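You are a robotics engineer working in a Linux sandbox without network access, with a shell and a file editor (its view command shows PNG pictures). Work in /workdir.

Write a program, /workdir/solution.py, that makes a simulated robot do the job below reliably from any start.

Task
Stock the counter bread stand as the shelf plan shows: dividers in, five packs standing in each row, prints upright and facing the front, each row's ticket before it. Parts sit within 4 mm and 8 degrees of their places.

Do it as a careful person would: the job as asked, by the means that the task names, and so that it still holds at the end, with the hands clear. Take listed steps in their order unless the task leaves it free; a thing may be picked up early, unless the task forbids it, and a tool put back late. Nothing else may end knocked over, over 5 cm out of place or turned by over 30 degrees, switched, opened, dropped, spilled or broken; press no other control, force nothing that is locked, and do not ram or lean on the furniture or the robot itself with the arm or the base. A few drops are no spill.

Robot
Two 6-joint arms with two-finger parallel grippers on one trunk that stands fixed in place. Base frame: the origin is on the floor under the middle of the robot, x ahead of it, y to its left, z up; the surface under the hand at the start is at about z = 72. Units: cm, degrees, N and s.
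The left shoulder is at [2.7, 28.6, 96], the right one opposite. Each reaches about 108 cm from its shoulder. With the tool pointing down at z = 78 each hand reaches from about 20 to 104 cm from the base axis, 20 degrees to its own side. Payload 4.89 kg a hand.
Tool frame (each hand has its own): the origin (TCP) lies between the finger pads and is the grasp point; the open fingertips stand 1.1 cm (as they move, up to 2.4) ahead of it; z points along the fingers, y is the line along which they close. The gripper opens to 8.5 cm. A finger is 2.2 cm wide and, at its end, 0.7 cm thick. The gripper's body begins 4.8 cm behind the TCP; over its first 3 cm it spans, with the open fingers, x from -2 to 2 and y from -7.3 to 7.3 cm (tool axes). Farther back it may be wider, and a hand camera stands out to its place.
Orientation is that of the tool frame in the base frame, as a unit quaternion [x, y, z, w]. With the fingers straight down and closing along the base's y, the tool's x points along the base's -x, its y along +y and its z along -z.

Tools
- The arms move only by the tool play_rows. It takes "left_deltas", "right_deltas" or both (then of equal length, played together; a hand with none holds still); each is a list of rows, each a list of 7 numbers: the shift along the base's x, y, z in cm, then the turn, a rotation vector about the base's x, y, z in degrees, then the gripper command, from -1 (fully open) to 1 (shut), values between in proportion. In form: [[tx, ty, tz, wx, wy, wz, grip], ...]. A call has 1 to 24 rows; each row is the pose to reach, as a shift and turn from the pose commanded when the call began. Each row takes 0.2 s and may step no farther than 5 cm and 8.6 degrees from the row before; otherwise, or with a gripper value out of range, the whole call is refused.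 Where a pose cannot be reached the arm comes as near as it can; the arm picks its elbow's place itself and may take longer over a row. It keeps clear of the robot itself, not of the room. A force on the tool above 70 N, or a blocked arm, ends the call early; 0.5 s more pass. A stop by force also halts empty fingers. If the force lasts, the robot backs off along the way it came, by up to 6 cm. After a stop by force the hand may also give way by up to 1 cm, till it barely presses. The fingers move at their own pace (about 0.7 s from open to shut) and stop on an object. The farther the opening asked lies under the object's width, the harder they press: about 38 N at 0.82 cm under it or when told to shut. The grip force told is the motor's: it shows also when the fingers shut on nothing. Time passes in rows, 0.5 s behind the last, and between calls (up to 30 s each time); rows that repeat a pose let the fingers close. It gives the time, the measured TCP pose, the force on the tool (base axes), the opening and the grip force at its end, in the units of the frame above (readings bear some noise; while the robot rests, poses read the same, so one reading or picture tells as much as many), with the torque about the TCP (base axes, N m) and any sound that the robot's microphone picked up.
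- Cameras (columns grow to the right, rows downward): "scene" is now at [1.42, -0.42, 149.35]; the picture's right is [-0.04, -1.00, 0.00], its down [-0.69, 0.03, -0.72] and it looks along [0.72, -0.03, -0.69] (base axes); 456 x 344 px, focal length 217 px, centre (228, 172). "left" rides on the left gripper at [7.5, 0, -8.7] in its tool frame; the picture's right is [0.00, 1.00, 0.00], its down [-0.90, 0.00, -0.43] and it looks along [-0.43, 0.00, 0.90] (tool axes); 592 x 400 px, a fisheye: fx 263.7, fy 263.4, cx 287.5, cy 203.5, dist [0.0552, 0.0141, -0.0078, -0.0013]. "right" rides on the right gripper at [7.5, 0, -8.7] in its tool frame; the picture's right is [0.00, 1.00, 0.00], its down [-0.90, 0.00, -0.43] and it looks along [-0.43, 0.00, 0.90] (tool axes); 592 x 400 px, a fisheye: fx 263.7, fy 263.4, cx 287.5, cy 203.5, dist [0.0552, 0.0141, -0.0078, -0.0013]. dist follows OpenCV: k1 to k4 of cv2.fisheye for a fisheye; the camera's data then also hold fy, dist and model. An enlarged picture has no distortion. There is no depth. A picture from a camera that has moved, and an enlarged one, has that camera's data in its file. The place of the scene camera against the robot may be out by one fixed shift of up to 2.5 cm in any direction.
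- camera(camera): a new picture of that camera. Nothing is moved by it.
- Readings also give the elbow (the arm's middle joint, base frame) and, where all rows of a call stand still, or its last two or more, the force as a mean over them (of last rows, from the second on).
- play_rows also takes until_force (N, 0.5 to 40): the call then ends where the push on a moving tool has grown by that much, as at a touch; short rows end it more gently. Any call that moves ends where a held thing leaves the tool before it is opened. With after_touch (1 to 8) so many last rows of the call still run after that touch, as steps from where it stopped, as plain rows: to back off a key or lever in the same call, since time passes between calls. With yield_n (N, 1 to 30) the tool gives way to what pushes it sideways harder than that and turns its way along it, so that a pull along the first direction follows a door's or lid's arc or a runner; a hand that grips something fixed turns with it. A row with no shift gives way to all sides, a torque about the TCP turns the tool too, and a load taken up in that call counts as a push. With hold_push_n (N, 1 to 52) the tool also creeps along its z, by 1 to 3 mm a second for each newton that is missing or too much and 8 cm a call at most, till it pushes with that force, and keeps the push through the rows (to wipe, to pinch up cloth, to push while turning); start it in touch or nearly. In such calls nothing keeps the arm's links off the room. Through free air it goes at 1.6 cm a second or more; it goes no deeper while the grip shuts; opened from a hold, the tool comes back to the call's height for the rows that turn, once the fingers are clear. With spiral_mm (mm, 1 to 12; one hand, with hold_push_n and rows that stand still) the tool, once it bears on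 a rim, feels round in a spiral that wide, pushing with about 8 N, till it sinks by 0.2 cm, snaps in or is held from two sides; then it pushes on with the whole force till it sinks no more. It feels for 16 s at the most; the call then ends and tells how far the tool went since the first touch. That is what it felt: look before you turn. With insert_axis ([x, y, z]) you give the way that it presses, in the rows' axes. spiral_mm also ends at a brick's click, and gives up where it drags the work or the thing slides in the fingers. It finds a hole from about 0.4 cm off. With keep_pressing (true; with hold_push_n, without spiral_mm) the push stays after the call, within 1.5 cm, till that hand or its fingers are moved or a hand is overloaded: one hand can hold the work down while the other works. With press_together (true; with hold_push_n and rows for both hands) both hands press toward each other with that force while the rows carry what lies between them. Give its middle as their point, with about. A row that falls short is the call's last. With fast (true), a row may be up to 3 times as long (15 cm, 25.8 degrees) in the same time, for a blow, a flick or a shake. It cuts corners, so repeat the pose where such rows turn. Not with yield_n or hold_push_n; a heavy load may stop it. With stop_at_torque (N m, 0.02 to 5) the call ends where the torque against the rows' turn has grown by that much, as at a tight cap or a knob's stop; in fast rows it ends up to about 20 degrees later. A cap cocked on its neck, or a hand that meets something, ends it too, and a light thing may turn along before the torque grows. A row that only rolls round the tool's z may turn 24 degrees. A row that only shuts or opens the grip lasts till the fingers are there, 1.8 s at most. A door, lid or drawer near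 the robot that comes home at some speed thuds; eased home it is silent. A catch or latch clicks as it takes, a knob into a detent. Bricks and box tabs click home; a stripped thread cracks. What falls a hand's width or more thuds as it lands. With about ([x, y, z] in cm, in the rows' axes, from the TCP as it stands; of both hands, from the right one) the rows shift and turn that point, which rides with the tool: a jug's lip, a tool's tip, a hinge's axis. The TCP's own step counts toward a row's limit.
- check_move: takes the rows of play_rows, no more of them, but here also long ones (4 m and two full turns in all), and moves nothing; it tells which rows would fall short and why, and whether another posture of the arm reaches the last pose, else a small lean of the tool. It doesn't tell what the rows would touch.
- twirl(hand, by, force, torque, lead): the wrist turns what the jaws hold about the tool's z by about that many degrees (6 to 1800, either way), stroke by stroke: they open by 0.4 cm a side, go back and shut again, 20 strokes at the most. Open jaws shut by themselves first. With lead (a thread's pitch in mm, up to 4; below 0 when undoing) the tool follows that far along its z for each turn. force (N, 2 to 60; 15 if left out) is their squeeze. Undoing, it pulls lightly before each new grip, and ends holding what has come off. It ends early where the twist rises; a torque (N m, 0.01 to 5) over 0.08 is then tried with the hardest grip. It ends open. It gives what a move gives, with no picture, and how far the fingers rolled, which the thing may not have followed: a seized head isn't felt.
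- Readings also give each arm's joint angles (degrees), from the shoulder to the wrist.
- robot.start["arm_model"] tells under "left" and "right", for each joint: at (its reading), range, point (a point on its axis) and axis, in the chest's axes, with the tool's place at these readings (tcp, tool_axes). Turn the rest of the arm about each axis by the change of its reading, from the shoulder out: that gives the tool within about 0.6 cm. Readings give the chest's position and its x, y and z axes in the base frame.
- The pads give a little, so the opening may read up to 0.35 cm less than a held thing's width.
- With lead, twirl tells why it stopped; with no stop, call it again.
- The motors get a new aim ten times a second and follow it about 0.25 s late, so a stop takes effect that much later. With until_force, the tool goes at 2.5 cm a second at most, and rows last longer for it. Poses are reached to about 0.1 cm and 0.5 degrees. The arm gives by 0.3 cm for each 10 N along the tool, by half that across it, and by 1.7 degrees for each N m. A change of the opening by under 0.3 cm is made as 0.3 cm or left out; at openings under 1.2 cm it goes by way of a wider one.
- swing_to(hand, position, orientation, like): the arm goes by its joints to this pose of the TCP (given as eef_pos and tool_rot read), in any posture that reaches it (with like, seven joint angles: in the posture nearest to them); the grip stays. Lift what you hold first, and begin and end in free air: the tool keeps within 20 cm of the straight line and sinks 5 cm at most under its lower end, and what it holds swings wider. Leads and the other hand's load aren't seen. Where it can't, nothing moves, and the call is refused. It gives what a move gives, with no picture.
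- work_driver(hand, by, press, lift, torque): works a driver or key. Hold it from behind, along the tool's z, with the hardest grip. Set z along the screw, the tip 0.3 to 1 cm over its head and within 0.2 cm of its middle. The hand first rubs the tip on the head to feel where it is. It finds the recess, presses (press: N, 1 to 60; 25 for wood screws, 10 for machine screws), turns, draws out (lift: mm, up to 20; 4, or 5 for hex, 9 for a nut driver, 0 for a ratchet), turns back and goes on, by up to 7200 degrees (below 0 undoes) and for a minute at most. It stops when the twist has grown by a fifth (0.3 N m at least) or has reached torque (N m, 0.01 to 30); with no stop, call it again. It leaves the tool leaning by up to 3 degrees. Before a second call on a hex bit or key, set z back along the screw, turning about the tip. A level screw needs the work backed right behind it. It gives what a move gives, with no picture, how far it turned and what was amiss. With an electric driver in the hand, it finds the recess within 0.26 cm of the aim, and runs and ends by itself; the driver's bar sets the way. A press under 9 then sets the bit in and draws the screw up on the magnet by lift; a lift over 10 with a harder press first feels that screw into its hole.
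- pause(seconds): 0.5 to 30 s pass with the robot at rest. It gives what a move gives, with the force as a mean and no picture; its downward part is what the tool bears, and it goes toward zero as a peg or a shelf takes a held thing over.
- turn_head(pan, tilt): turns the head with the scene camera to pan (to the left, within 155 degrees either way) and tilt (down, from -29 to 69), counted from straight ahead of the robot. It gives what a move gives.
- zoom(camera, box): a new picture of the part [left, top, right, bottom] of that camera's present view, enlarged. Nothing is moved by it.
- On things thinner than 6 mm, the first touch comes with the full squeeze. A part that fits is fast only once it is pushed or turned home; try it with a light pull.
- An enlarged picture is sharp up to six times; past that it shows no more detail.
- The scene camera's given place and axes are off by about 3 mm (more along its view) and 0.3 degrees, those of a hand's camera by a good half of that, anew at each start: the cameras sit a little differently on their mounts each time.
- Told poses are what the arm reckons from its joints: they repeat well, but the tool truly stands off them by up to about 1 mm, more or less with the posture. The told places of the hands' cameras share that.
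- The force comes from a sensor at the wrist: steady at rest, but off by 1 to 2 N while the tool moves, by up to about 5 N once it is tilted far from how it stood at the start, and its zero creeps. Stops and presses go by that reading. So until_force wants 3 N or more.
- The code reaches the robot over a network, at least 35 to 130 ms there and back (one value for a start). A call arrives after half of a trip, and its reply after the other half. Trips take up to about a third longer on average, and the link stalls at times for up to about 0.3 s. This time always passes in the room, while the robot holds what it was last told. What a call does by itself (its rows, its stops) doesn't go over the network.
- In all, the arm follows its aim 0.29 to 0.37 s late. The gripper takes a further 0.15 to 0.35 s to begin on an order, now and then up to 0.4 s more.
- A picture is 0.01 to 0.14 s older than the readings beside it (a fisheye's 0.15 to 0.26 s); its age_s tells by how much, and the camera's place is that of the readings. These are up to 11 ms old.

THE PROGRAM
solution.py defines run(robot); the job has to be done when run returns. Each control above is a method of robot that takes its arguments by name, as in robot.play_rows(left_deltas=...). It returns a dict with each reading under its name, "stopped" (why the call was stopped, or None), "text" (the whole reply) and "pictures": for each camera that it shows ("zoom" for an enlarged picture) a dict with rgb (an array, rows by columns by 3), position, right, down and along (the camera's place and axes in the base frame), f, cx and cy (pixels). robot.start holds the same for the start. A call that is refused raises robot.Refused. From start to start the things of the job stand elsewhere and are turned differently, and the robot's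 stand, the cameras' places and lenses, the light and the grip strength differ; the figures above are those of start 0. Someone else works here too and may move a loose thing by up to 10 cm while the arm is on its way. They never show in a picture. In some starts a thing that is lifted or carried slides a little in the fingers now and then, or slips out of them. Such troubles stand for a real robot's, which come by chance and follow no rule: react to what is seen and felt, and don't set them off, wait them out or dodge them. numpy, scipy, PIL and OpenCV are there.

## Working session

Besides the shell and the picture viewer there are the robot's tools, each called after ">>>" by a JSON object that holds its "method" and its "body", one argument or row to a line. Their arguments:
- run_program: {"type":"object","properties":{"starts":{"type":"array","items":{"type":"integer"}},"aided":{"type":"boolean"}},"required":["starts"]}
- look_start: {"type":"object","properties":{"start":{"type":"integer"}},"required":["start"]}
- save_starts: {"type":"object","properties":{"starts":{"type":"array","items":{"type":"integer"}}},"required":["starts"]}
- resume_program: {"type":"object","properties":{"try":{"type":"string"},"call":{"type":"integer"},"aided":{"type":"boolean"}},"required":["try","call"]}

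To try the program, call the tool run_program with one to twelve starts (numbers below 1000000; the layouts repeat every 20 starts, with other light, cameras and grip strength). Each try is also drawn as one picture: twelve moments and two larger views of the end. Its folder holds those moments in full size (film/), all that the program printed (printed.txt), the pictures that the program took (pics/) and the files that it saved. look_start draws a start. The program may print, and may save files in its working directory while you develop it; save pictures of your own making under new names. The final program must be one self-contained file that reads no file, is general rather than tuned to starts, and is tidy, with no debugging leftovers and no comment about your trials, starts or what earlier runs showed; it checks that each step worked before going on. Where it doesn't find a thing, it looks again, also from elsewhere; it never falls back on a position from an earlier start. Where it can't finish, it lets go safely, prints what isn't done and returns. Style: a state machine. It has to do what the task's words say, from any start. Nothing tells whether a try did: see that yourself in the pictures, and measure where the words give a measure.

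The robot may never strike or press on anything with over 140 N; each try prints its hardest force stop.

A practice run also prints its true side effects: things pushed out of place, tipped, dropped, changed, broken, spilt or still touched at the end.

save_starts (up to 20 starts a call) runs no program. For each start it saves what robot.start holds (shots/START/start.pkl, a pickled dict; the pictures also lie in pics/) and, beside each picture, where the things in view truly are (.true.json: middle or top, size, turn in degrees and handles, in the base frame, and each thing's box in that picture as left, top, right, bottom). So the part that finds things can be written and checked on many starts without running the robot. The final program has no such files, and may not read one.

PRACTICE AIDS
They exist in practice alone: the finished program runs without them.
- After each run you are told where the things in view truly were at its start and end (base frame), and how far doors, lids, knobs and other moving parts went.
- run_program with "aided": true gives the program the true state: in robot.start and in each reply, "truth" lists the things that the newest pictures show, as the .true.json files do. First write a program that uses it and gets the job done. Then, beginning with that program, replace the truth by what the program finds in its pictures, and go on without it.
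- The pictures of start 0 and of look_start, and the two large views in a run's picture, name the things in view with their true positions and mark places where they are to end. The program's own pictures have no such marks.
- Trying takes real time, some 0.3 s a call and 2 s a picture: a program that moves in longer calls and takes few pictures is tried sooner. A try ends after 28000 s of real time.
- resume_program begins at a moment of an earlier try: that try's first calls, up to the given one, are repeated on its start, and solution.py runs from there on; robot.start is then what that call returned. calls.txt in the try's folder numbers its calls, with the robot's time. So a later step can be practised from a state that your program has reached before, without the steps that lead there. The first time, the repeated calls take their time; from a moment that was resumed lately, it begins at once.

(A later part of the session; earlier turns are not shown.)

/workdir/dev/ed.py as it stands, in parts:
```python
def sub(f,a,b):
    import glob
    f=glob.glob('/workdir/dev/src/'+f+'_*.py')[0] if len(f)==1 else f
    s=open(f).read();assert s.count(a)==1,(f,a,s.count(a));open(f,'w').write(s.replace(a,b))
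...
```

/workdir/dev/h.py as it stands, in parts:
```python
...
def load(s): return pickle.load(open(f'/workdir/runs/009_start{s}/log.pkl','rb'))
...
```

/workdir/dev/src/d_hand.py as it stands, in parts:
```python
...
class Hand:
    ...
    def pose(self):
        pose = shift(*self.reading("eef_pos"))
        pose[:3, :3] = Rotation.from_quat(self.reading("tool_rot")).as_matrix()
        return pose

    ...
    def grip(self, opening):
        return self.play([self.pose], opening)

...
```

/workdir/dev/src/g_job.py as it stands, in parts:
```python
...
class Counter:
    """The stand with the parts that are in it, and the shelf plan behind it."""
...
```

```bash
cd /workdir/runs/042_start3 && python -c "
import cv2,numpy as np
fs=['film/06_258s.png','pics/122_zoom.png','pics/137_zoom.png','pics/155_scene.png']
ims=[cv2.resize(cv2.imread(f),(600,450)) for f in fs]
cv2.imwrite('/tmp/m.png',np.vstack([np.hstack(ims[:2]),np.hstack(ims[2:])]))
import pickle
L=pickle.load(open('log.pkl','rb'))
print(type(L),len(L))
" ; cat /workdir/dev/z_log.py; cat /workdir/dev/h.py | head -50
```

```text
<class 'list'> 529


# ======== DEV LOGGER
import pickle,time,traceback
_EV=[];_OUT=[None];_J=[None];_TR=[None]
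np.set_printoptions(suppress=True,precision=2,linewidth=200)
_N={'divider':'divider','green pack':'soft roll pack','blue pack':'milk roll pack','pink pack':'bean roll pack','green ticket':'soft roll ticket','blue ticket':'milk roll ticket','pink ticket':'bean roll ticket'}
def _truth(name):
    o=[]
    for t in _TR[0] or []:
        if name in t['name']:
            P=shift(*t['centre'])@turn(z=t['yaw']+90)
            if 'stand' in t['name']: P[2,3]=72
            o.append((P,t))
    return o
def _w(*a):
    if _OUT[0] is None: _OUT[0]=open('res.txt','w')
    print(*[round(float(x),2) if isinstance(x,(float,np.floating)) else x for x in a],file=_OUT[0],flush=True)
def note(tag,*a):
    _EV.append(('note',tag,a))
    if tag=='stand':
        T=_truth('stand');P=a[1];_w('   stand',a[0],untwist(inverse(T[0][0])@P)[[0,1,2,5]] if T else (P[:3,3],round(heading(P),1)))
    elif tag=='part':
        P=a[2];T=sorted(_truth(_N[a[0]]),key=lambda t:apart(t[0],P)[0]);S=_J[0].counter.stand;r=untwist(inverse(levelled(P))@P)[3:5]
        e=''
        if T and apart(T[0][0],P)[0]<3: e='err %s dyaw %.1f truetilt %s'%(levelled(P)[:3,:3].T@(P-T[0][0])[:3,3],(heading(P)-heading(T[0][0])+90)%180-90,T[0][1]['tilt'])
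        _w('   part',a[0],float(a[1]),'at',(inverse(S)@P)[:3,3],'roll,lean',r.round(1),'yaw %.1f'%heading(inverse(S)@P),e)
    elif tag=='shown': _w('  ',tag,*a[:2])
    elif tag in('in','sag'): _w('  ',tag,*a,_near())
    else: _w('  ',tag,*a)
def _near():
    J=_J[0];T=sorted(_truth(_N[J.part.name]),key=lambda t:apart(t[0],J.hand.pose)[0]);S=_truth('stand')
    if not T or not S: return ''
    S=shift(*S[0][0][:3,3])@turn(z=heading(J.counter.stand));P,t=T[0]
    return 'TRUE %s y%d t%d h%s'%((inverse(S)@P)[:3,3],heading(inverse(S)@P),t['tilt'],t['foot_top_z'])
class _Proxy:
    def __init__(s,r): s.r=r;s.start=r.start;s.Refused=r.Refused;s.n=0;_TR[0]=r.start.get('truth')
    def __getattr__(s,name):
        def f(**k):
            r=getattr(s.r,name)(**k);s.n+=1
            if r.get('truth'): _TR[0]=r['truth']
            _EV.append(('call',s.n,name,{a:b for a,b in r.items() if a not in('pictures','text')},[a for a in k]))
            if r.get('stopped'): _w('   STOP call',s.n,r['stopped'][:60],*[(r[h+'_eef_pos'],r[h+'_wrist_force']) for h in('left','right') if h+'_deltas' in k],_near() if 'left the tool' in r['stopped'] else '')
            if 'thud' in r['text']: _w('   THUD call',s.n)
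            return r
        return f
_vi=View.__init__
def _view(s,picture,white,correction,screens=()):
    _vi(s,picture,white,correction,screens)
    if not np.isscalar(white):
        _EV.append(('view',dict(picture,rgb=cv2.imencode('.jpg',picture['rgb'][:,:,::-1],[1,96,cv2.IMWRITE_JPEG_SAMPLING_FACTOR,cv2.IMWRITE_JPEG_SAMPLING_FACTOR_444])[1]),white,correction,list(screens),_TR[0],_J[0].hand.pose,_J[0].counter.stand,_J[0].state))
        _w('   view',sum(e[0]=='view' for e in _EV)-1)
def run(robot):
    View.__init__=_view
    p=_Proxy(robot);job=_J[0]=Job(p);t0=time.time();job.state=''
    import inspect
    src=inspect.getsource(Job) if False else None
    names=[n for n in vars(Job) if not n.startswith('_')];names=names[names.index('prepare'):]
    def wrap(n,f):
        def g(*a):
            job.state=n
            _w(n,job.part.name if job.todo else '',len(job.counter.placed),'call',p.n,'t',job.link.readings.get('time_s'),*a);_EV.append(('state',n));return f(*a)
        g.__name__=n;return g
    for n in names: setattr(job,n,wrap(n,getattr(job,n)))
    try: job.run()
    except Exception: _w(traceback.format_exc());print('CRASH')
    finally:
        try:
            if job.counter.stand is not None:
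                v=job.scene.look(apply(job.counter.stand,[(x,y,z) for x in(-15,14) for y in(-20,20) for z in(0,10)]))
                cv2.imwrite('end.png',np.clip(v.colour[:,:,::-1]*200,0,255).astype(np.uint8))
                if _TR[0]:
                    S=_truth('stand')[0][0]
                    for n in _N.values(): _w('END',n,*['(%.1f %.1f %.1f y%d t%d)'%(*(inverse(S)@P)[:3,3],heading(inverse(S)@P),t['tilt']) for P,t in _truth(n)])
        except Exception: _w(traceback.format_exc())
        _w('real',time.time()-t0);pickle.dump(_EV,open('log.pkl','wb'))
# dev harness
import pickle,glob,time,sys,os
for _f in sorted(glob.glob('/workdir/dev/src/*.py')): exec(compile(open(_f).read(),_f,'exec'))
note=lambda *a:None
np.set_printoptions(suppress=True,linewidth=220,precision=2)
ST=(1,3,4,8,10,11)
def wp(picture):
    pixels = cv2.GaussianBlur(picture["rgb"], (0, 0), 2).reshape(-1, 3)
    low, high = np.percentile(pixels.min(1), [75, 95])
    return np.median(pixels[(pixels.min(1) >= low) & (pixels.min(1) <= high)], axis=0)
def load(s): return pickle.load(open(f'/workdir/runs/009_start{s}/log.pkl','rb'))
def truth(p,name):
    o=[]
    for t in p['truth']:
        if name in t['name']:
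            P=shift(*t['centre'])@turn(z=t['yaw']+90)
            if 'stand' in t['name']: P[2,3]=72
            if 'pack' in t['name']: P=P@turn(y=90-t['tilt'])
            o.append(P)
    return o
def overlay(view,items,scale=1,screens=(),reach=3):
    im=np.clip(view.colour*200,0,255).astype(np.uint8)[:,:,::-1].copy()
    im=cv2.resize(im,None,fx=scale,fy=scale,interpolation=cv2.INTER_CUBIC)
    Q=lambda q:tuple(np.round(16*((q+.5)*scale-.5)).astype(int).tolist())
    for shape,pose in items:
        a,b=shape.contour(apply(inverse(pose),view.eye))
        for u,v in zip(view.project(apply(pose,a)),view.project(apply(pose,b))): cv2.line(im,Q(u),Q(v),(0,0,255),1,cv2.LINE_AA,4)
        for e in Outline(shape,pose,view,reach,screens).edges: cv2.circle(im,Q(e),14,(0,255,255),-1,cv2.LINE_AA,4)
    return im
def mont(ims,cols,out='/tmp/m.png'):
    h=max(i.shape[0] for i in ims);w=max(i.shape[1] for i in ims);rows=(len(ims)+cols-1)//cols
    M=np.zeros((rows*h,cols*w,3),np.uint8)
    for k,i in enumerate(ims):
        if i.ndim==2: i=np.dstack([np.clip(i*255,0,255).astype(np.uint8)]*3)
        M[k//cols*h:k//cols*h+i.shape[0],k%cols*w:k%cols*w+i.shape[1]]=i
    cv2.imwrite(out,M)
def err(P,T): return untwist(inverse(levelled(T))@P@inverse(T)@levelled(T))
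def old(run):
    L=pickle.load(open(f'/workdir/runs/{run}/log.pkl','rb'))
    for p in L:
        if 'tcp' in p:
            T=shift(*p['tcp']);T[:3,:3]=Rotation.from_quat(p['q']).as_matrix();p['tool']=T
    return L
def resid(v,items,k=10,screens=(),reach=5):
    im=overlay(v,[])
    for sh,P in items:
        o=Outline(sh,P,v,reach,screens)
        for e,n,r in zip(o.edges,o.normals,o.misses(P)): cv2.line(im,tuple(e.round().astype(int).tolist()),tuple((e-k*r*n).round().astype(int).tolist()),(0,0,255) if r<0 else (0,255,0))
    return im
PADSCR=[(turn(z=a),(-3,4.85,-2.3),(3,9,0.85)) for a in (0,180)]
```

View /tmp/m.png

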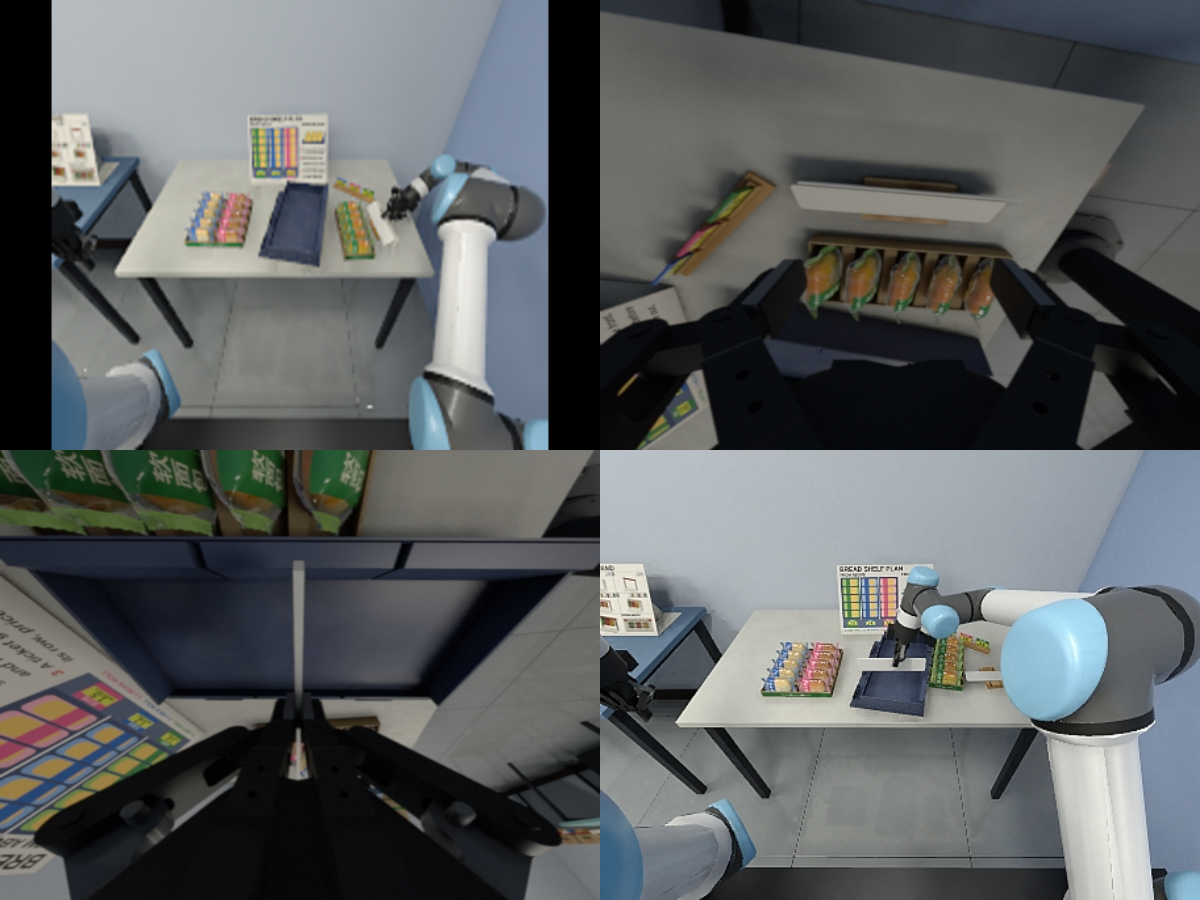

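```bash
cd /workdir/dev && cat src/d_hand.py
```

```text
# ---------------------------------------------------------------- arms and hands

FULL_OPENING = 8.5
SOFT_SQUEEZE = 5.3
GIVE = 0.09    # how far a held divider yields sideways to each newton
FINGERS_DOWN = frame([-1, 0, 0], [0, 0, -1])
CAMERA_ON_TOOL = frame([0, 1, 0], [-0.43, 0, 0.903], [7.5, 0, -8.7])
TRAVEL_Z = TABLE_Z + 18.0


def tip_reach(opening):
    """How far the fingertips stand ahead of the TCP."""
    return float(np.interp(opening, [0, 2, 3.5, 5, 6.5, 8.5], [2.38, 2.36, 2.25, 2.03, 1.72, 1.1]))


def gripper_boxes(tool, opening):
    """Boxes (pose, low, high) round the fingers, their links and the palm."""
    tip, half = tip_reach(opening), opening / 2
    finger = [((-1.2, half - 0.1, tip - 4.0), (1.2, half + 1.4, tip + 0.1)),
              ((-1.6, half + 0.1, tip - 6.0), (1.6, half + 3.3, tip - 3.9)),
              ((-2.0, min(half, 0.6 + half / 2), -8.5), (2.0, 6.8, tip - 5.3))]
    return ([(tool @ turn(z=angle), low, high) for angle in (0, 180) for low, high in finger]
            + [(tool, (-3.2, -4.0, -14.0), (3.2, 4.0, -6.0))])


def hand_boxes(tool, opening):
    """The gripper's boxes, and one round its camera."""
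    return [*gripper_boxes(tool, opening), (tool, (3.2, -2.4, -12.2), (10.4, 2.4, -7.8))]


def gripper_corners(opening):
    """Outer points of the knuckles, the camera, the box opposite it and the wrist, in the tool's axes."""
    spans = [((-1.5, 1.5), opening / 2 + 3.2, (tip_reach(opening) - 4.35,)), ((-2.0, 2.0), 6.75, (-7.3,)),
             ((6.4, 9.9), 1.9, (-8.3, -11.6)), ((-5.4,), 1.7, (-8.4, -12.2)), ((-4.0, 4.0), 4.0, (-14, -20, -28))]
    return np.array([(x, y, z) for xs, half, zs in spans for x in xs for y in (-half, half) for z in zs])


def filled(pose, low, high):
    """Points all through a box, some half a centimetre apart."""
    steps = [np.linspace(start + 0.1, end - 0.1, int(2 * (end - start)) + 1) for start, end in zip(low, high)]
    return apply(pose, np.stack(np.meshgrid(*steps), axis=-1).reshape(-1, 3))


def count_inside(points, boxes):
    count = 0
    for pose, low, high in boxes:
        local = (points - pose[:3, 3]) @ pose[:3, :3]
        count += np.all((local > low) & (local < high), axis=-1).sum()
    return count


class Arm:
    """Closed-form kinematics of one arm in its elbow-up posture; the left mirrors the right."""

    def __init__(self, model, chest):
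        points, axes = np.array(model["point"]), np.array(model["axis"])
        self.mirror = np.array([1.0, np.sign(axes[0][2]), 1.0])
        self.base = points[0] + chest
        self.upper = np.linalg.norm(np.cross(points[3] - points[1], axes[1]))
        self.fore = np.linalg.norm(np.cross(points[4] - points[3], axes[1]))
        self.offset = abs((points[5] - points[0]) @ axes[1])
        self.wrist = abs((points[6] - points[5]) @ axes[5])
        self.tool = abs((model["tcp"] - points[5]) @ axes[6])

    def solve(self, tool):
        """Angles that fix the tool's orientation (pan, pitch, swing, roll), and the reach to spare."""
        x_axis, z_axis = tool[:3, 0] * self.mirror, tool[:3, 2] * self.mirror
        wrist = (tool[:3, 3] - self.base) * self.mirror - self.tool * z_axis
        radius = np.sqrt(max(wrist[0] ** 2 + wrist[1] ** 2 - self.offset ** 2, 1.0))
        pan = np.arctan2(wrist[1], wrist[0]) - np.arctan2(self.offset, radius)
        back = turn(z=-np.degrees(pan))[:3, :3]
        x_axis, z_axis = back @ x_axis, back @ z_axis
        pitch = np.arctan2(-z_axis[0], -z_axis[2])
        link = np.array([np.cos(pitch), 0, -np.sin(pitch)])
        roll = np.arctan2(z_axis @ np.cross(x_axis, link), -link @ x_axis)
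        stretch = np.hypot(radius - self.wrist * link[0], wrist[2] - self.wrist * link[2])
        angles = np.degrees([pan, pitch, np.arccos(np.clip(z_axis[1], -1, 1)), roll])
        return angles, min(self.upper + self.fore - stretch, stretch - 22.0)

    def spare(self, *tools):
        """How much farther than these poses the arm could reach; below 0 if it can't take them without unwinding."""
        angles, left_over = zip(*map(self.solve, tools))
        within = np.all(np.abs(np.subtract(angles, (0, 0, 90, 0))) < (75, 180, 70, 170))
        return min(left_over) if within and np.ptp(angles, axis=0).max() < 180 else -1.0

    def orientation(self, angles):
        pan, pitch, swing, roll = angles
        axes = (turn(z=pan) @ turn(y=pitch) @ turn(x=-swing) @ turn(y=roll))[:3, :3]
        return frame(-axes[:, 0] * self.mirror, axes[:, 1] * self.mirror)


class Link:
    """The robot, with its newest readings kept at hand."""

    def __init__(self, robot):
        self.robot = robot
        self.readings = dict(robot.start)

    def call(self, control, **arguments):
        reply = getattr(self.robot, control)(**arguments)
        self.readings.update(reply)
        return reply


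class Hand:
    """One arm with its gripper. Moves return why they were stopped, or None."""

    def __init__(self, link, side):
        self.link, self.side = link, side
        self.arm = Arm(link.readings["arm_model"][side], np.array(link.readings["chest position"]))
        self.asked, self.trims = self.opening, collections.defaultdict(float)
        self.rest = shift(38, 1.24 * self.arm.base[1], TABLE_Z + 32) @ FINGERS_DOWN
        self.tall_things = []

    def reading(self, name):
        return self.link.readings[f"{self.side}_{name}"]

    @property
    def pose(self):
        pose = shift(*self.reading("eef_pos"))
        pose[:3, :3] = Rotation.from_quat(self.reading("tool_rot")).as_matrix()
        return pose

    @property
    def opening(self):
        return self.reading("opening")

    @property
    def squeeze(self):
        return self.reading("grasp_force")

    @property
    def force(self):
        return np.array(self.reading("wrist_force"))

    def play(self, poses, opening=None, **options):
        """Plays one row for each pose, in as few calls as it takes."""
        if opening is not None:
            self.asked = opening
        grip = float(np.clip(1 - 2 * self.asked / FULL_OPENING, -1, 1))
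        origin = self.pose
        for first in range(0, len(poses), 24):
            batch = poses[first:first + 24]
            rows = [[*(pose[:3, 3] - origin[:3, 3]).tolist(), *untwist(pose @ inverse(origin))[3:].tolist(), grip]
                    for pose in batch]
            reply = self.link.call("play_rows", **{f"{self.side}_deltas": rows}, **options)
            stopped = reply["stopped"] or next((name for name in reply if "out of reach" in name), None)
            if stopped:
                return stopped
            origin = batch[-1]
        return None

    def line(self, start, end, step):
        """Poses on a straight line, with the wrist turning the way that its joints allow."""
        first, last = self.arm.solve(start)[0], self.arm.solve(end)[0]
        distance, angle = apart(start, end)
        count = int(max(1, np.ceil(distance / step), np.ceil(angle / 8)))
        while True:
            poses = [shift(*(start[:3, 3] + share * (end[:3, 3] - start[:3, 3])))
                     @ self.arm.orientation(first + share * (last - first))
                     for share in np.linspace(0, 1, count + 1)]
            if all(apart(a, b)[1] < 8.3 for a, b in zip(poses, poses[1:])):
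                return poses[1:]
            count += 1 + count // 8

    def follow(self, legs, opening=None, **options):
        """Goes through the legs, each a goal pose and the length of a row on the way there."""
        poses, start = [], self.pose
        for end, step in legs:
            poses += self.line(start, end, step)
            start = end
        return self.play(poses + poses[-1:] * 2, opening, **options)

    def go(self, goal, step=3.0, opening=None, **options):
        return self.follow([(goal, step)], opening, **options)

    def feel(self, goal, step):
        """Goes gently toward the goal till it gets no farther, as one stop may be noise. Gives the way that is left."""
        left = np.inf
        while self.go(goal, step, until_force=3):
            before, left = left, apart(self.pose, goal)[0]
            if left > before - 0.06:
                return left
        return 0.0

    def passes(self, tool):
        """Whether the hand, with a part in it, keeps off the tall things."""
        load = [(x, y, 6.5) for x in (-6, 6) for y in (-3, 3)]
        return not count_inside(apply(tool, [*gripper_corners(FULL_OPENING), *load]), self.tall_things)

    def lifted(self, pose, height):
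        """The pose at that height at least, or at the usual one where the arm doesn't reach so far."""
        high, usual = (shift(z=max(z - pose[2, 3], 0)) @ pose for z in (height, TRAVEL_Z))
        return high if self.arm.spare(high) > 0.4 else usual

    def travel(self, goal, opening=None, height=TRAVEL_Z):
        """Goes up, across and down, over the low things and round the tall ones."""
        ends = [self.lifted(pose, height) for pose in (self.pose, goal)]
        way = ends
        for back in (8, 16):
            if not all(self.passes(pose) for a, b in zip(way, way[1:]) for pose in self.line(a, b, 2.0)[1:-2]):
                way = [ends[0], *(shift(x=-back) @ end for end in ends if end[0, 3] > 80), ends[1]]
        stopped = self.follow([(way[0], 2.5), *((pose, 4.5) for pose in way[1:]), (goal, 2.5)], opening)
        if not stopped and not near(self.pose, goal, 0.5, 1.5):
            stopped = self.go(goal)
        return stopped

    def grip(self, opening):
        return self.play([self.pose], opening)

    def close(self, grip):
        """Shuts on a hard part. A soft one is pinched, and the squeeze that this gives trims the next pinch."""
        trim = self.trims[grip.width]
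        for _ in range(6 if grip.soft else 0):
            stopped = self.grip(grip.ask + trim)
            if not stopped and self.opening < grip.width + 0.15 and self.squeeze < 12:
                trim += (self.squeeze - SOFT_SQUEEZE) / 45
                if abs(self.squeeze - SOFT_SQUEEZE) < 1.6:
                    self.trims[grip.width] = max(trim, -0.2)
                    return
            self.grip(grip.width + 0.4)
        self.grip(grip.ask + trim)

    def holds(self, grip):
        return max(self.asked, 0.15) < self.opening < grip.width + 0.5 and self.squeeze > 0.7

    def park(self):
        if apart(self.pose, self.rest)[0] > 2:
            return self.travel(self.rest)
        return None

    def viewpoint(self, target, distance, glance, yaw):
        """A pose from which the camera sees the target that far off the vertical, or as near to it as it can."""
        outward = unit((target - self.arm.base) * [1, 1, 0])
        for slant in range(max(glance - 38, 0), 61, 5):
            tool = twist([0, 0, 0, *(slant * np.cross(outward, UP))]) @ turn(z=yaw) @ FINGERS_DOWN
            sight = apply(tool @ CAMERA_ON_TOOL @ turn(x=25 - min(glance, 38)), [0, 0, distance])
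            tool = shift(*(target - sight)) @ tool
            if self.arm.spare(tool) > 1 and tool[2, 3] > TABLE_Z + 14 and self.passes(tool):
                return tool
        return None
```

```bash
cd /workdir/runs && python - <<'E'
import glob,re,collections,numpy as np
D=collections.defaultdict(list)
for f in sorted(glob.glob('0[34]*_start*/res.txt')):
    part=None
    for l in open(f):
        if not l.startswith(' '):
            m=re.match(r'\w+ (divider|\w+ pack|\w+ ticket)',l)
            if m: part=m.group(1).split()[-1]
        elif l.startswith('   seize'):
            w=l.split();D[part].append((float(w[2]),float(w[1]),f[:14]))
for k,v in D.items():
    o=np.array([x[0] for x in v])
    print(k,len(o),sorted(collections.Counter(np.round(o*20)/20).items()))
    print([x for x in v if k!='pack' and 0.47<x[0]<1.5])
E
sed -n '/call 95 /,/call 125/p' 042_start3/res.txt | head -20 | cut -c1-220
```

```text
divider 214 [(np.float64(0.25), 34), (np.float64(0.3), 155), (np.float64(0.35), 2), (np.float64(0.65), 1), (np.float64(4.5), 3), (np.float64(4.7), 1), (np.float64(4.9), 1), (np.float64(5.0), 17)]
[(0.65, 1.0, '042_start3/res')]
pack 777 [(np.float64(3.3), 2), (np.float64(3.35), 50), (np.float64(3.4), 105), (np.float64(3.45), 192), (np.float64(3.5), 368), (np.float64(3.55), 30), (np.float64(3.6), 15), (np.float64(3.65), 8), (np.float64(3.7), 2), (np.float64(6.45), 1), (np.float64(6.5), 1), (np.float64(6.55), 1), (np.float64(6.6), 1), (np.float64(6.7), 1)]
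[]
ticket 189 [(np.float64(0.0), 1), (np.float64(0.4), 169), (np.float64(0.45), 3), (np.float64(5.4), 1), (np.float64(5.6), 12), (np.float64(5.65), 2), (np.float64(6.35), 1)]
[]
judge divider 0 call 95 t 234.3
approach divider 0 call 95 t 234.3
   leg right 5 4.79 0.0 0.0 1
grasp divider 0 call 97 t 248.8
   STOP call 100 stopped in row 4 (right hand): the force on the tool changed ([81.42, -40.45, 76.9], [0.2, 0.0, 0.8]) 
   STOP call 101 stopped in row 3 (right hand): the force on the tool changed ([81.43, -40.45, 76.88], [-0.6, 0.7, 0.6]) 
   seize 1.0 0.65 36.3 [-1.2 -0.1  3. ]
carry divider 0 call 103 t 266.1
align divider 0 call 106 t 278.0
   view 25
   stand 0.77 [ 0.    0.17 -0.09 -0.35]
   part divider 0.71 at [ 1.93 -0.07 14.35] roll,lean [0.2 0. ] yaw 0.6 err [ 1.02  0.02 -0.65] dyaw 0.3 truetilt 2
enter divider 0 call 107 t 278.0
perch divider 0 call 108 t 280.4
   STOP call 110 stopped in row 13 (right hand): the force on the tool change ([88.2, -2.06, 80.32], [-1.4, 0.4, 0.2]) 
   STOP call 111 stopped in row 4 (right hand): the force on the tool changed ([88.19, -2.05, 80.28], [-1.3, -1.0, 0.1]) 
   sag -0.43 [-1.3 -1.   0.1] TRUE [0.15 6.43 6.2 ] y0 t7 h[74.4, 82.1]
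   sides -0.09 0
feel_wall divider 0 call 114 t 294.9
   STOP call 116 stopped in row 6 (right hand): the force on the tool changed ([88.17, -1.61, 82.84], [0.4, 0.5, -0.4]) 
```

```bash
cd /workdir/dev && python k.py '042_start12' | cut -c1-300 | head -30; grep -n -B3 -A3 'left the tool\|THUD' /workdir/runs/042_start12/res.txt | cut -c1-230 | head -60
```

```text
042_start12 find 
approach@34 <leg right 0 0.93 0.0 0> {v9 1.0 (-5,-42,3) r-0,-0 y-18 e0.1 t0} grasp <seize 0.0 0.29 31.4> carry <DROP 12.36> 
lost@44 trace {v12 53.1 (-3,-38,1) r73,-0 y175 e0.5 t90} {v15 49.9 (-3,-38,0) r85,-3 y-2 e0.2 t90} 
approach@57 <leg right 11 10.52 0.0 0.0> grasp <seize 0.75 4.48 0.9> carry 
lost@65 trace {v18 59.3 (-3,-38,-0) r88,1 y-7 e0.2 t90} {v21 57.8 (-3,-38,0) r-4,-130 y177 e0.2 t90} 
approach@78 <leg right 11 10.48 0.0 0.0> grasp <seize 0.75 4.48 1.4> carry 
lost@86 trace {v24 60.0 (-3,-38,0) r88,-5 y-1 e0.1 t90} {v27 59.3 (-3,-38,0) r-86,10 y-176 e0.2 t90} 
approach@99 <leg right 23 10.44 0.0 0.0> grasp <seize 0.53 4.48 0.6> trace {v30 63.1 (-3,-39,0) r89,-9 y180 e0.1 t90} 
approach@114 
approach@114 <leg right 0 0.95 0.0 0> {v31 1.0 (-6,-46,3) r-0,0 y-16 e0.1 t0} grasp <seize 0.0 0.29 31.6> carry align {v32 0.8 (2,0,14) r0,0 y0 e0.2 t0} perch <sag 0.11> <wall 0.26> insert verify {v33 1.0 (2,6,5) r-0,0 y0 e0.1 t0} tick_off find find {v45 62.4 (-3,-39,0) r64,76 y-110 e0.1 t90} 
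approach@168 <leg right 19 10.47 0.0 0.0> grasp <seize 0.52 5.0 21.3> carry <DROP 79.82> 
lost@179 trace find {v52 25.9 (-2,-39,0) r-40,-103 y37} {v55 19.6 (-2,-39,0) r-9,129 y-15} {v58 26.8 (-2,-39,0) r85,-15 y12} {v61 27.3 (-2,-39,-0) r90,1 y-8} {v64 24.8 (-2,-39,-0) r86,-15 y-168} {v67 25.1 (-2,-39,0) r34,108 y30} {v70 22.5 (-2,-39,-0) r-39,104 y132} {v83 25.5 (-2,-39,0) r0,139 y-13} 
approach@332 drag 
approach@332 drag 
approach@332 drag 
approach@332 give_up inspect finish END divider (21.5 -14.8 0.1 y-83 t90) (1.9 6.3 4.9 y0 t0)
```

```bash
cd /workdir/runs && python - <<'E'
import glob,pickle,collections,numpy as np
C=collections.Counter()
for f in sorted(glob.glob('039_start*/log.pkl')+glob.glob('041_start*/log.pkl')):
    st=None
    for e in pickle.load(open(f,'rb')):
        if e[0]=='state': st=e[1]
        if e[0]=='call':
            r=e[3]
            for h in('left','right'):
                o=r.get(h+'_opening');g=r.get(h+'_grasp_force')
                if o is not None and 0.15<o<1.1 and g>0.7: C[round(o,2)]+=1
print(sorted(C.items()))
E
```

```text
[(0.26, 56), (0.27, 65), (0.28, 141), (0.29, 334), (0.3, 77), (0.31, 52), (0.32, 59), (0.33, 25), (0.4, 71), (0.41, 147), (0.43, 1)]
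```

```bash
cd /workdir/runs && grep -A4 'seize [0-9.]* 5.[34]' 0[34]*_start*/res.txt | cut -c1-200 | head; cd /workdir/dev; cp -r src bak/src042; cat ed.py
```

```text
032_start11/res.txt:   seize 0.0 5.4 1.7 [-0.1  3.4  7.4]
032_start11/res.txt-carry pink ticket 13 call 976 t 2403.7
032_start11/res.txt-lost pink ticket 13 call 977 t 2405.4
032_start11/res.txt-trace pink ticket 13 call 977 t 2405.4
032_start11/res.txt-   view 208
def sub(f,a,b):
    import glob
    f=glob.glob('/workdir/dev/src/'+f+'_*.py')[0] if len(f)==1 else f
    s=open(f).read();assert s.count(a)==1,(f,a,s.count(a));open(f,'w').write(s.replace(a,b))
def between(f,a,b,new):
    import glob
    s=open(glob.glob('/workdir/dev/src/'+f+'_*.py')[0]).read();i=s.index(a);j=s.index(b,i);sub(f,s[i:j],new)
```

```bash
cd /workdir/dev && PYTHONPATH=. python - <<'E'
from ed import sub, between
sub('d','''        return max(self.asked, 0.15) < self.opening < grip.width + 0.5 and self.squeeze > 0.7
''','''        """Whether the fingers have stopped on one part, not on none or on two."""
        least, most = self.asked + 0.15 * (not grip.soft), grip.width + min(0.6 * grip.width, 0.5)
        return least < self.opening < most and self.squeeze > 0.7
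''')
sub('e','''    def cramped(self, pose, crowd):
        """How much of a crowd''','''    def stray_grips(self, pose):
        return self.grips + self.edge_grips

    def cramped(self, pose, crowd):
        """How much of a crowd''')
sub('e','''    def cramped(self, pose, crowd):
        """One free end''','''    def stray_grips(self, pose):
        """Under one that leans far over there is no room for a finger."""
        return self.edge_grips if abs(pose[2, 1]) > 0.65 else super().stray_grips(pose)

    def cramped(self, pose, crowd):
        """One free end''')
sub('g','(part.grips + part.edge_grips, 0.6)','(part.stray_grips(pose), 0.6)')
E
cat src/a_base.py src/b_shapes.py src/f_cameras.py
```

```text
"""Stocks the counter bread stand: dividers, then packs, then tickets.

Lengths are in cm and angles in degrees; a pose is a 4 x 4 matrix in the base frame.
The axes of the stand and of every part: x to its back, y to its left, z to its top.
"""
import collections
import dataclasses
import itertools

import cv2
import numpy as np
from scipy import ndimage
from scipy.spatial.transform import Rotation

TABLE_Z = 72.0
EDGE_X = 48.0
UP = np.array([0.0, 0.0, 1.0])


# ---------------------------------------------------------------- poses

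def shift(x=0.0, y=0.0, z=0.0):
    pose = np.eye(4)
    pose[:3, 3] = x, y, z
    return pose


def twist(vector):
    """The pose made of a shift (first three numbers) and a rotation vector (last three)."""
    pose = shift(*vector[:3])
    pose[:3, :3] = cv2.Rodrigues(np.radians(np.asarray(vector[3:], float)))[0]
    return pose


def untwist(pose):
    return np.concatenate([pose[:3, 3], Rotation.from_matrix(pose[:3, :3]).as_rotvec(degrees=True)])


def turn(x=0.0, y=0.0, z=0.0):
    return twist([0, 0, 0, x, y, z])


def frame(x_axis, z_axis, origin=(0, 0, 0)):
    """The pose with this z axis, and with its x axis as near to the given one as can be."""
    z_axis = unit(z_axis)
    y_axis = unit(np.cross(z_axis, x_axis))
    pose = shift(*origin)
    pose[:3, :3] = np.column_stack([np.cross(y_axis, z_axis), y_axis, z_axis])
    return pose


def unit(vector):
    vector = np.asarray(vector, float)
    return vector / np.maximum(np.linalg.norm(vector, axis=-1, keepdims=True), 1e-9)


def inverse(pose):
    return np.linalg.inv(pose)


def apply(pose, points):
    return np.asarray(points, float) @ pose[:3, :3].T + pose[:3, 3]


def heading(pose):
    """The turn about the vertical, taken from the pose's y axis."""
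    return np.degrees(np.arctan2(-pose[0, 1], pose[1, 1]))


def levelled(pose):
    return shift(*pose[:3, 3]) @ turn(z=heading(pose))


def angle_between(first, second):
    return np.degrees(np.arccos(np.clip(unit(first) @ unit(second), -1, 1)))


def roll_and_lean(pose):
    """The turns about x and then about y that take the levelled pose to this one."""
    return np.degrees([np.arcsin(np.clip(pose[2, 1], -1, 1)), np.arctan2(-pose[2, 0], pose[2, 2])])


def apart(first, second):
    """Distance and angle between two poses."""
    between = untwist(inverse(first) @ second)
    return np.linalg.norm(between[:3]), np.linalg.norm(between[3:])


def near(first, second, distance, angle):
    return bool(np.all(np.array(apart(first, second)) < (distance, angle)))


# ---------------------------------------------------------------- what the things look like

def tint(paint, colour):
    """How much each pixel of a white-balanced picture looks like the paint: about 1 on it, under 0.5 off it."""
    if isinstance(paint, tuple):
        return np.max([tint(each, colour) for each in paint], axis=0)
    red, green, blue = cv2.split(colour)
    level = colour.max(2) + 0.25
    if paint == "green":
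        amount = np.minimum(green - red, 2 * (green - blue)) / level / 0.40
    elif paint == "blue":
        amount = np.min([blue - red, 2 * (blue - green), 3 * (green - red)], axis=0) / level / 0.46 - 0.35
    elif paint == "pink":
        amount = np.minimum(red - green, 3 * (blue - green)) / level / 0.46
    elif paint == "yellow":
        amount = np.minimum(red - blue, green - blue - 4 * (red - green)) / level / 0.5
    elif paint == "wood":
        amount = np.min([red - blue, 3 * (red - green), 3 * (green - blue)], axis=0) / level / 0.36
    elif paint == "crust":
        amount = np.min([red - blue, 2 * (red - green), 4 * (green - blue + 0.1)], axis=0) / level / 0.22
    elif paint == "slate":
        amount = 2 * np.log((blue + 0.05) / (red + 0.05)) - np.log(red + 0.3)
    elif paint == "white":
        amount = 2 * colour.min(2) - 0.4
    elif paint == "dark":
        return -1.3 * np.log(red + 0.1)
    else:
        amount = cv2.morphologyEx(colour.min(2), cv2.MORPH_TOPHAT, np.ones((17, 17), np.uint8)) / 0.1
        amount = np.minimum(amount, 3 - 25 * np.ptp(colour, axis=2) / level)
    if paint in COLOURS:
        amount = cv2.morphologyEx(amount, cv2.MORPH_CLOSE, cv2.getStructuringElement(cv2.MORPH_ELLIPSE, (9, 9)))
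    return np.clip(amount, -0.2, 1.1)


# A tone is log(red / green), log(green / blue), log(green). Each paint has a usual tone and a spread round it.
TONES = {
    "green": ((-0.69, 0.48, -0.3), (0.13, 0.09, 0.3)), "green seam": ((-0.15, 0.31, -0.3), (0.04, 0.09, 0.3)),
    "blue": ((-0.69, -0.57, -0.67), (0.15, 0.08, 0.3)), "blue seam": ((-0.13, -0.19, -0.5), (0.05, 0.06, 0.25)),
    "pink": ((0.81, -0.38, -0.6), (0.11, 0.07, 0.3)), "pink seam": ((0.23, -0.08, -0.35), (0.04, 0.04, 0.3)),
    "green bun": ((0.25, 0.54, -0.2), (0.09, 0.15, 0.24)), "label": ((0, 0, -0.05), (0.05, 0.06, 0.25)),
    "blue bun": ((0.13, 0.3, -0.14), (0.03, 0.05, 0.16)), "film": ((0.03, 0.06, -0.55), (0.05, 0.09, 0.35)),
    "pink bun": ((0.27, 0.22, -0.3), (0.08, 0.11, 0.27)), "yellow": ((0, 0.9, -0.15), (0.05, 0.25, 0.35)),
}


class Shape:
    """Flat faces in one paint, each with its corners counter-clockwise as seen from outside.

    An edge is looked for at so many points at least, however short it appears."""

    def __init__(self, paint, *face_lists, points=1):
        self.paint, self.points = paint, points
        self.faces = [np.array(face, float) for faces in face_lists for face in faces]
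        self.middles = np.array([face.mean(0) for face in self.faces])
        self.areas = np.array([np.cross(face, np.roll(face, -1, 0)).sum(0) / 2 for face in self.faces])
        self.starts = np.concatenate(self.faces)
        self.ends = np.concatenate([np.roll(face, -1, 0) for face in self.faces])
        self.owners = np.repeat(np.arange(len(self.faces)), [len(face) for face in self.faces])
        edges = list(zip(map(tuple, self.starts.round(3)), map(tuple, self.ends.round(3))))
        owner_of = dict(zip(edges, self.owners))
        self.neighbours = np.array([owner_of.get((end, start), -1) for start, end in edges])

    def facing(self, eye):
        return np.sum(self.areas * (eye - self.middles), axis=1) > 0

    def contour(self, eye):
        """Starts and ends of the edges that have a visible face on one side only."""
        facing = np.append(self.facing(eye), False)
        chosen = facing[self.owners] & ~facing[self.neighbours]
        return self.starts[chosen], self.ends[chosen]


def prism(section, right, left):
    """The faces of a convex (x, z) section that is drawn out along y."""
    near, far = (np.array([(x, y, z) for x, z in section], float) for y in (right, left))
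    middle = (near.mean(0) + far.mean(0)) / 2
    faces = [near, far] + [np.array([near[i - 1], near[i], far[i], far[i - 1]]) for i in range(len(near))]
    return [face if np.cross(face[1] - face[0], face[2] - face[1]) @ (face[0] - middle) > 0 else face[::-1]
            for face in faces]


def strip(path, right, left):
    """The faces of an (x, z) path, going up and back, that is drawn out along y."""
    return [[(x0, left, z0), (x0, right, z0), (x1, right, z1), (x1, left, z1)]
            for (x0, z0), (x1, z1) in zip(path, path[1:])]


def cuboid(low, high):
    return prism([(low[0], low[2]), (high[0], low[2]), (high[0], high[2]), (low[0], high[2])], low[1], high[1])


def plate(right, left, bottom, top, x=0.0):
    """One upright face that looks to the front."""
    return strip([(x, bottom), (x, top)], right, left)


def tiles(across, upward, x):
    """An upright face, cut into tiles at the given y and z, that looks away from the origin."""
    return [face[::-1] if x > 0 else face for sides in zip(across, across[1:]) for ends in zip(upward, upward[1:])
            for face in plate(*sides, *ends, x)]


def hull(rings, angles, roundness):
    """Faces between oval rings (y, depth, height) that lie round the y axis; angle 0 is at the front."""
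    out, up = (np.sign(wave) * np.abs(wave.round(6)) ** roundness
               for wave in (np.cos(np.radians(angles)), np.sin(np.radians(angles))))
    loops = [np.column_stack([-depth * out, y + 0.06 * out, height * up]) for y, depth, height in rings]
    return [[left[i], right[i], right[i + 1], left[i + 1]]
            for right, left in zip(loops, loops[1:]) for i in range(len(angles) - 1)]


def uncovered(faces, cover, gap):
    """Those of the faces that lie at least so far from all faces of the cover."""
    middles = np.mean(cover, axis=1)
    return [face for face in faces if np.linalg.norm(middles - np.mean(face, axis=0), axis=1).min() > gap]


BAND = hull([(0.9, 1.54, 2.82), (2.35, 1.57, 3.13), (3.67, 1.26, 3.06)], np.linspace(-90, 90, 11), 0.78)
BUN = hull([(y, 1.29 * size, 2.69 * size) for y, size in zip(
    (-4.0, -3.8, -3.3, -2.47, 0.1, 2.65, 3.5, 3.97, 4.17), (0.02, 0.6, 0.82, 0.96, 1, 0.96, 0.82, 0.6, 0.02))],
    np.linspace(0, 360, 17), 0.66)
FILM = hull([(y, 1.6 * depth, 3.1) for y, depth in zip(
    (-4.4, -3.3, -1.7, 0, 1.7, 3.3, 4.4), (0.45, 0.85, 1, 1, 1, 0.85, 0.45))], np.linspace(0, 360, 17), 0.78)
LABEL = hull([(y, 1.55, 3.0) for y in np.linspace(-3.3, 3.3, 5)], np.linspace(157, 236, 5), 0.78)
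SEAMS = [face for y in (-5.5, 4.5) for z in (-3, -1.5, 0, 1.5) for face in cuboid((-0.1, y, z), (0.1, y + 1, z + 1.5))]
COLOURS = ("green", "blue", "pink")
ROW_Y = (12.6, 0.0, -12.6)
SLOT_Y = (6.3, -6.3)
STAND_BOXES = [
    ((-13.02, -19.05, 0), (13.0, 19.05, 0.78)),
    ((-9.35, -19.05, 0), (13.0, 19.05, 2.4)),
    ((-9.3, -19.05, 0), (-8.68, 19.05, 4.58)),
    ((-8.65, 18.75, 0), (13.0, 19.07, 6.75)),
    ((-8.65, -19.07, 0), (13.0, -18.75, 6.75)),
    ((11.16, -18.75, 0), (13.0, 18.75, 8.0)),
    ((12.75, -19.07, 0), (13.0, 19.07, 8.0)),
    *(((-12.72, y - 3.2, 0), (-11.6, y + 3.2, 1.83)) for y in ROW_Y),
]
SIDE_BOXES = [((-14, y - 0.5, 0), (14, y + 0.5, 8.2)) for y in (-19, 19)]
STAND = Shape("slate", *(cuboid(*box) for box in STAND_BOXES))
SLOTS = Shape("dark", *(strip(path, y - 0.24, y + 0.24) for y in SLOT_Y
                        for path in ([(9.69, 2.4), (11.16, 8.0), (12.75, 8.0)], [(-9.2, 4.5), (-8.68, 4.5)])))
PLAN_LEAN = turn(y=29.5)
PLAN_BOX = ((-1.2, -22.2, -1), (15.0, 22.2, 31.5))
PLAN_COLUMNS = (15.4, 7.1, -1.2)
PLAN = [Shape("yellow", *(plate(y - 2.08, y + 2.08, 4.03, 5.93) for y in PLAN_COLUMNS)),
        Shape("slate", plate(-5.5, 19.7, 3.15, 25.05))]
PAD = [(-1.1, -2.65), (1.1, -2.65), (1.1, 0.9), (0.9, 1.1), (-0.9, 1.1), (-1.1, 0.9)]
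OPEN_PADS = Shape("dark", prism(PAD, 4.26, 6), prism(PAD, -6, -4.26))
FINGER_BACKS = [(np.eye(4), low, high) for low, high in (
    ((-3, 4.8, -5), (3, 9, 2)), ((-3, -9, -5), (3, -4.8, 2)), ((-1.3, -9, -2.7), (0, 9, -2.3)))]


# ---------------------------------------------------------------- cameras

CLOSE, WIDE, WIDEST = [118, 33, 458, 373], [88, 0, 488, 400], [48, 0, 528, 400]


def white_point(pictures):
    """The colour of the counter top in the pictures."""
    top = np.array([(x, y, TABLE_Z) for x in range(52, 100) for y in range(-60, 60)], float)
    views = [View(picture, 1.0, np.eye(4)) for picture in pictures]
    pixels = np.concatenate([sample(view.colour, view.project(top)[None])[0, view.shows(top)] for view in views])
    low, high = np.percentile(pixels.min(1), [75, 92])
    return np.median(pixels[(pixels.min(1) >= low) & (pixels.min(1) <= high)], axis=0)


class HandCamera:
    """The camera on a hand. Its true seat is found from where it sees the open finger pads."""

    def __init__(self, hand):
        self.hand = hand
        self.white, self.correction = None, np.eye(4)

    def shoot(self, box):
        return self.hand.link.call("zoom", camera=self.hand.side, box=box)["pictures"]["zoom"]

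    def calibrate(self):
        """Moves the open hand to its rest; the brightest of the pictures on the way leaves only the fingers dark."""
        hand, pictures, seats = self.hand, [], []
        inward = -np.sign(hand.rest[1, 3])
        for forward, yaw in ((22, 25), (10, -20), (0, 0), (5, 45), (0, -45)):
            hand.travel(shift(x=forward) @ hand.rest @ turn(z=-inward * yaw), FULL_OPENING)
            pictures.append(self.shoot(CLOSE))
            seats.append(untwist(inverse(hand.pose) @ View(pictures[-1], 1.0, np.eye(4)).pose))
            if len(pictures) < 3:
                continue
            self.white = white_point(pictures)
            blend = dict(pictures[0], rgb=np.max([picture["rgb"] for picture in pictures], axis=0))
            view = View(blend, self.white, np.eye(4), FINGER_BACKS)
            view.pose = twist(np.mean(seats, axis=0))
            pads = fit([OPEN_PADS], [view], np.eye(4), [0.2] * 6, reaches=(18, 10, 5, 3))
            if pads.share > 0.6:
                self.correction = inverse(view.pose) @ inverse(pads.pose) @ view.pose
                return

    def true_up(self, stand):
        """Looks at the stand before and after half a turn of the wrist, and aims the camera so that both agree."""
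        hand, middle, fits = self.hand, stand[:3, 3] + 4 * UP, []
        over = hand.viewpoint(middle, 27, 13, 0)
        for roll in () if over is None else (-90, 90):
            hand.travel(over @ turn(z=roll), 0.0)
            fits.append(fit([STAND, SLOTS], [self.look()], stand, [0.3, 0.3, 0.04, 0, 0, 0.6]))
        if fits and min(found.share for found in fits) > 0.6:
            sideways = (fits[1].pose - fits[0].pose)[:3, 3] @ hand.pose[:3, 1] / 2
            aim = turn(x=np.degrees(sideways / apply(inverse(hand.pose), middle)[2]))
            self.correction = inverse(CAMERA_ON_TOOL) @ aim @ CAMERA_ON_TOOL @ self.correction
            note("aim", sideways, fits[0].share, fits[1].share)

    def look(self, box=None):
        screens = gripper_boxes(self.hand.pose, self.hand.opening) + self.hand.tall_things
        return View(self.shoot(box or WIDE), self.white, self.correction, screens)


class SceneCamera:
    """The head camera. Its views are put together from enlarged tiles."""

    ZOOM = 4

    def __init__(self, link):
        self.link = link
        self.correction = np.eye(4)

    def look(self, points, screens=()):
        whole = self.link.call("camera", camera="scene")["pictures"]["scene"]
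        plain = View(whole, 1.0, self.correction)
        tile = plain.size // self.ZOOM
        pixels = np.clip(plain.project(points), 0, plain.size)
        counts = np.maximum(np.ceil(np.ptp(pixels, axis=0) / tile), 1).astype(int)
        corner = np.clip((pixels.min(0) + pixels.max(0) - counts * tile) // 2, 0, plain.size - counts * tile)
        tiles = [[self.tile(corner + tile * (column, row), tile) for column in range(counts[0])]
                 for row in range(counts[1])]
        joined = dict(tiles[0][0], rgb=np.vstack([np.hstack([each["rgb"] for each in row]) for row in tiles]))
        return View(joined, white_point([whole]), self.correction, screens)

    def tile(self, corner, size):
        box = [int(edge) for edge in (*corner, *(corner + size))]
        return self.link.call("zoom", camera="scene", box=box)["pictures"]["zoom"]

    def calibrate(self, view, stand):
        """Shifts the camera, and this view of it, so that it sees the stand where a hand has measured it."""
        seen = fit([STAND], [view], slide(STAND, view, stand, 5).pose, [1.5, 1.5, 1.5, 0, 0, 0.3])
        if seen.share > 0.7:
            change = inverse(view.pose) @ stand @ inverse(seen.pose) @ view.pose
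            self.correction, view.pose = self.correction @ change, view.pose @ change
```

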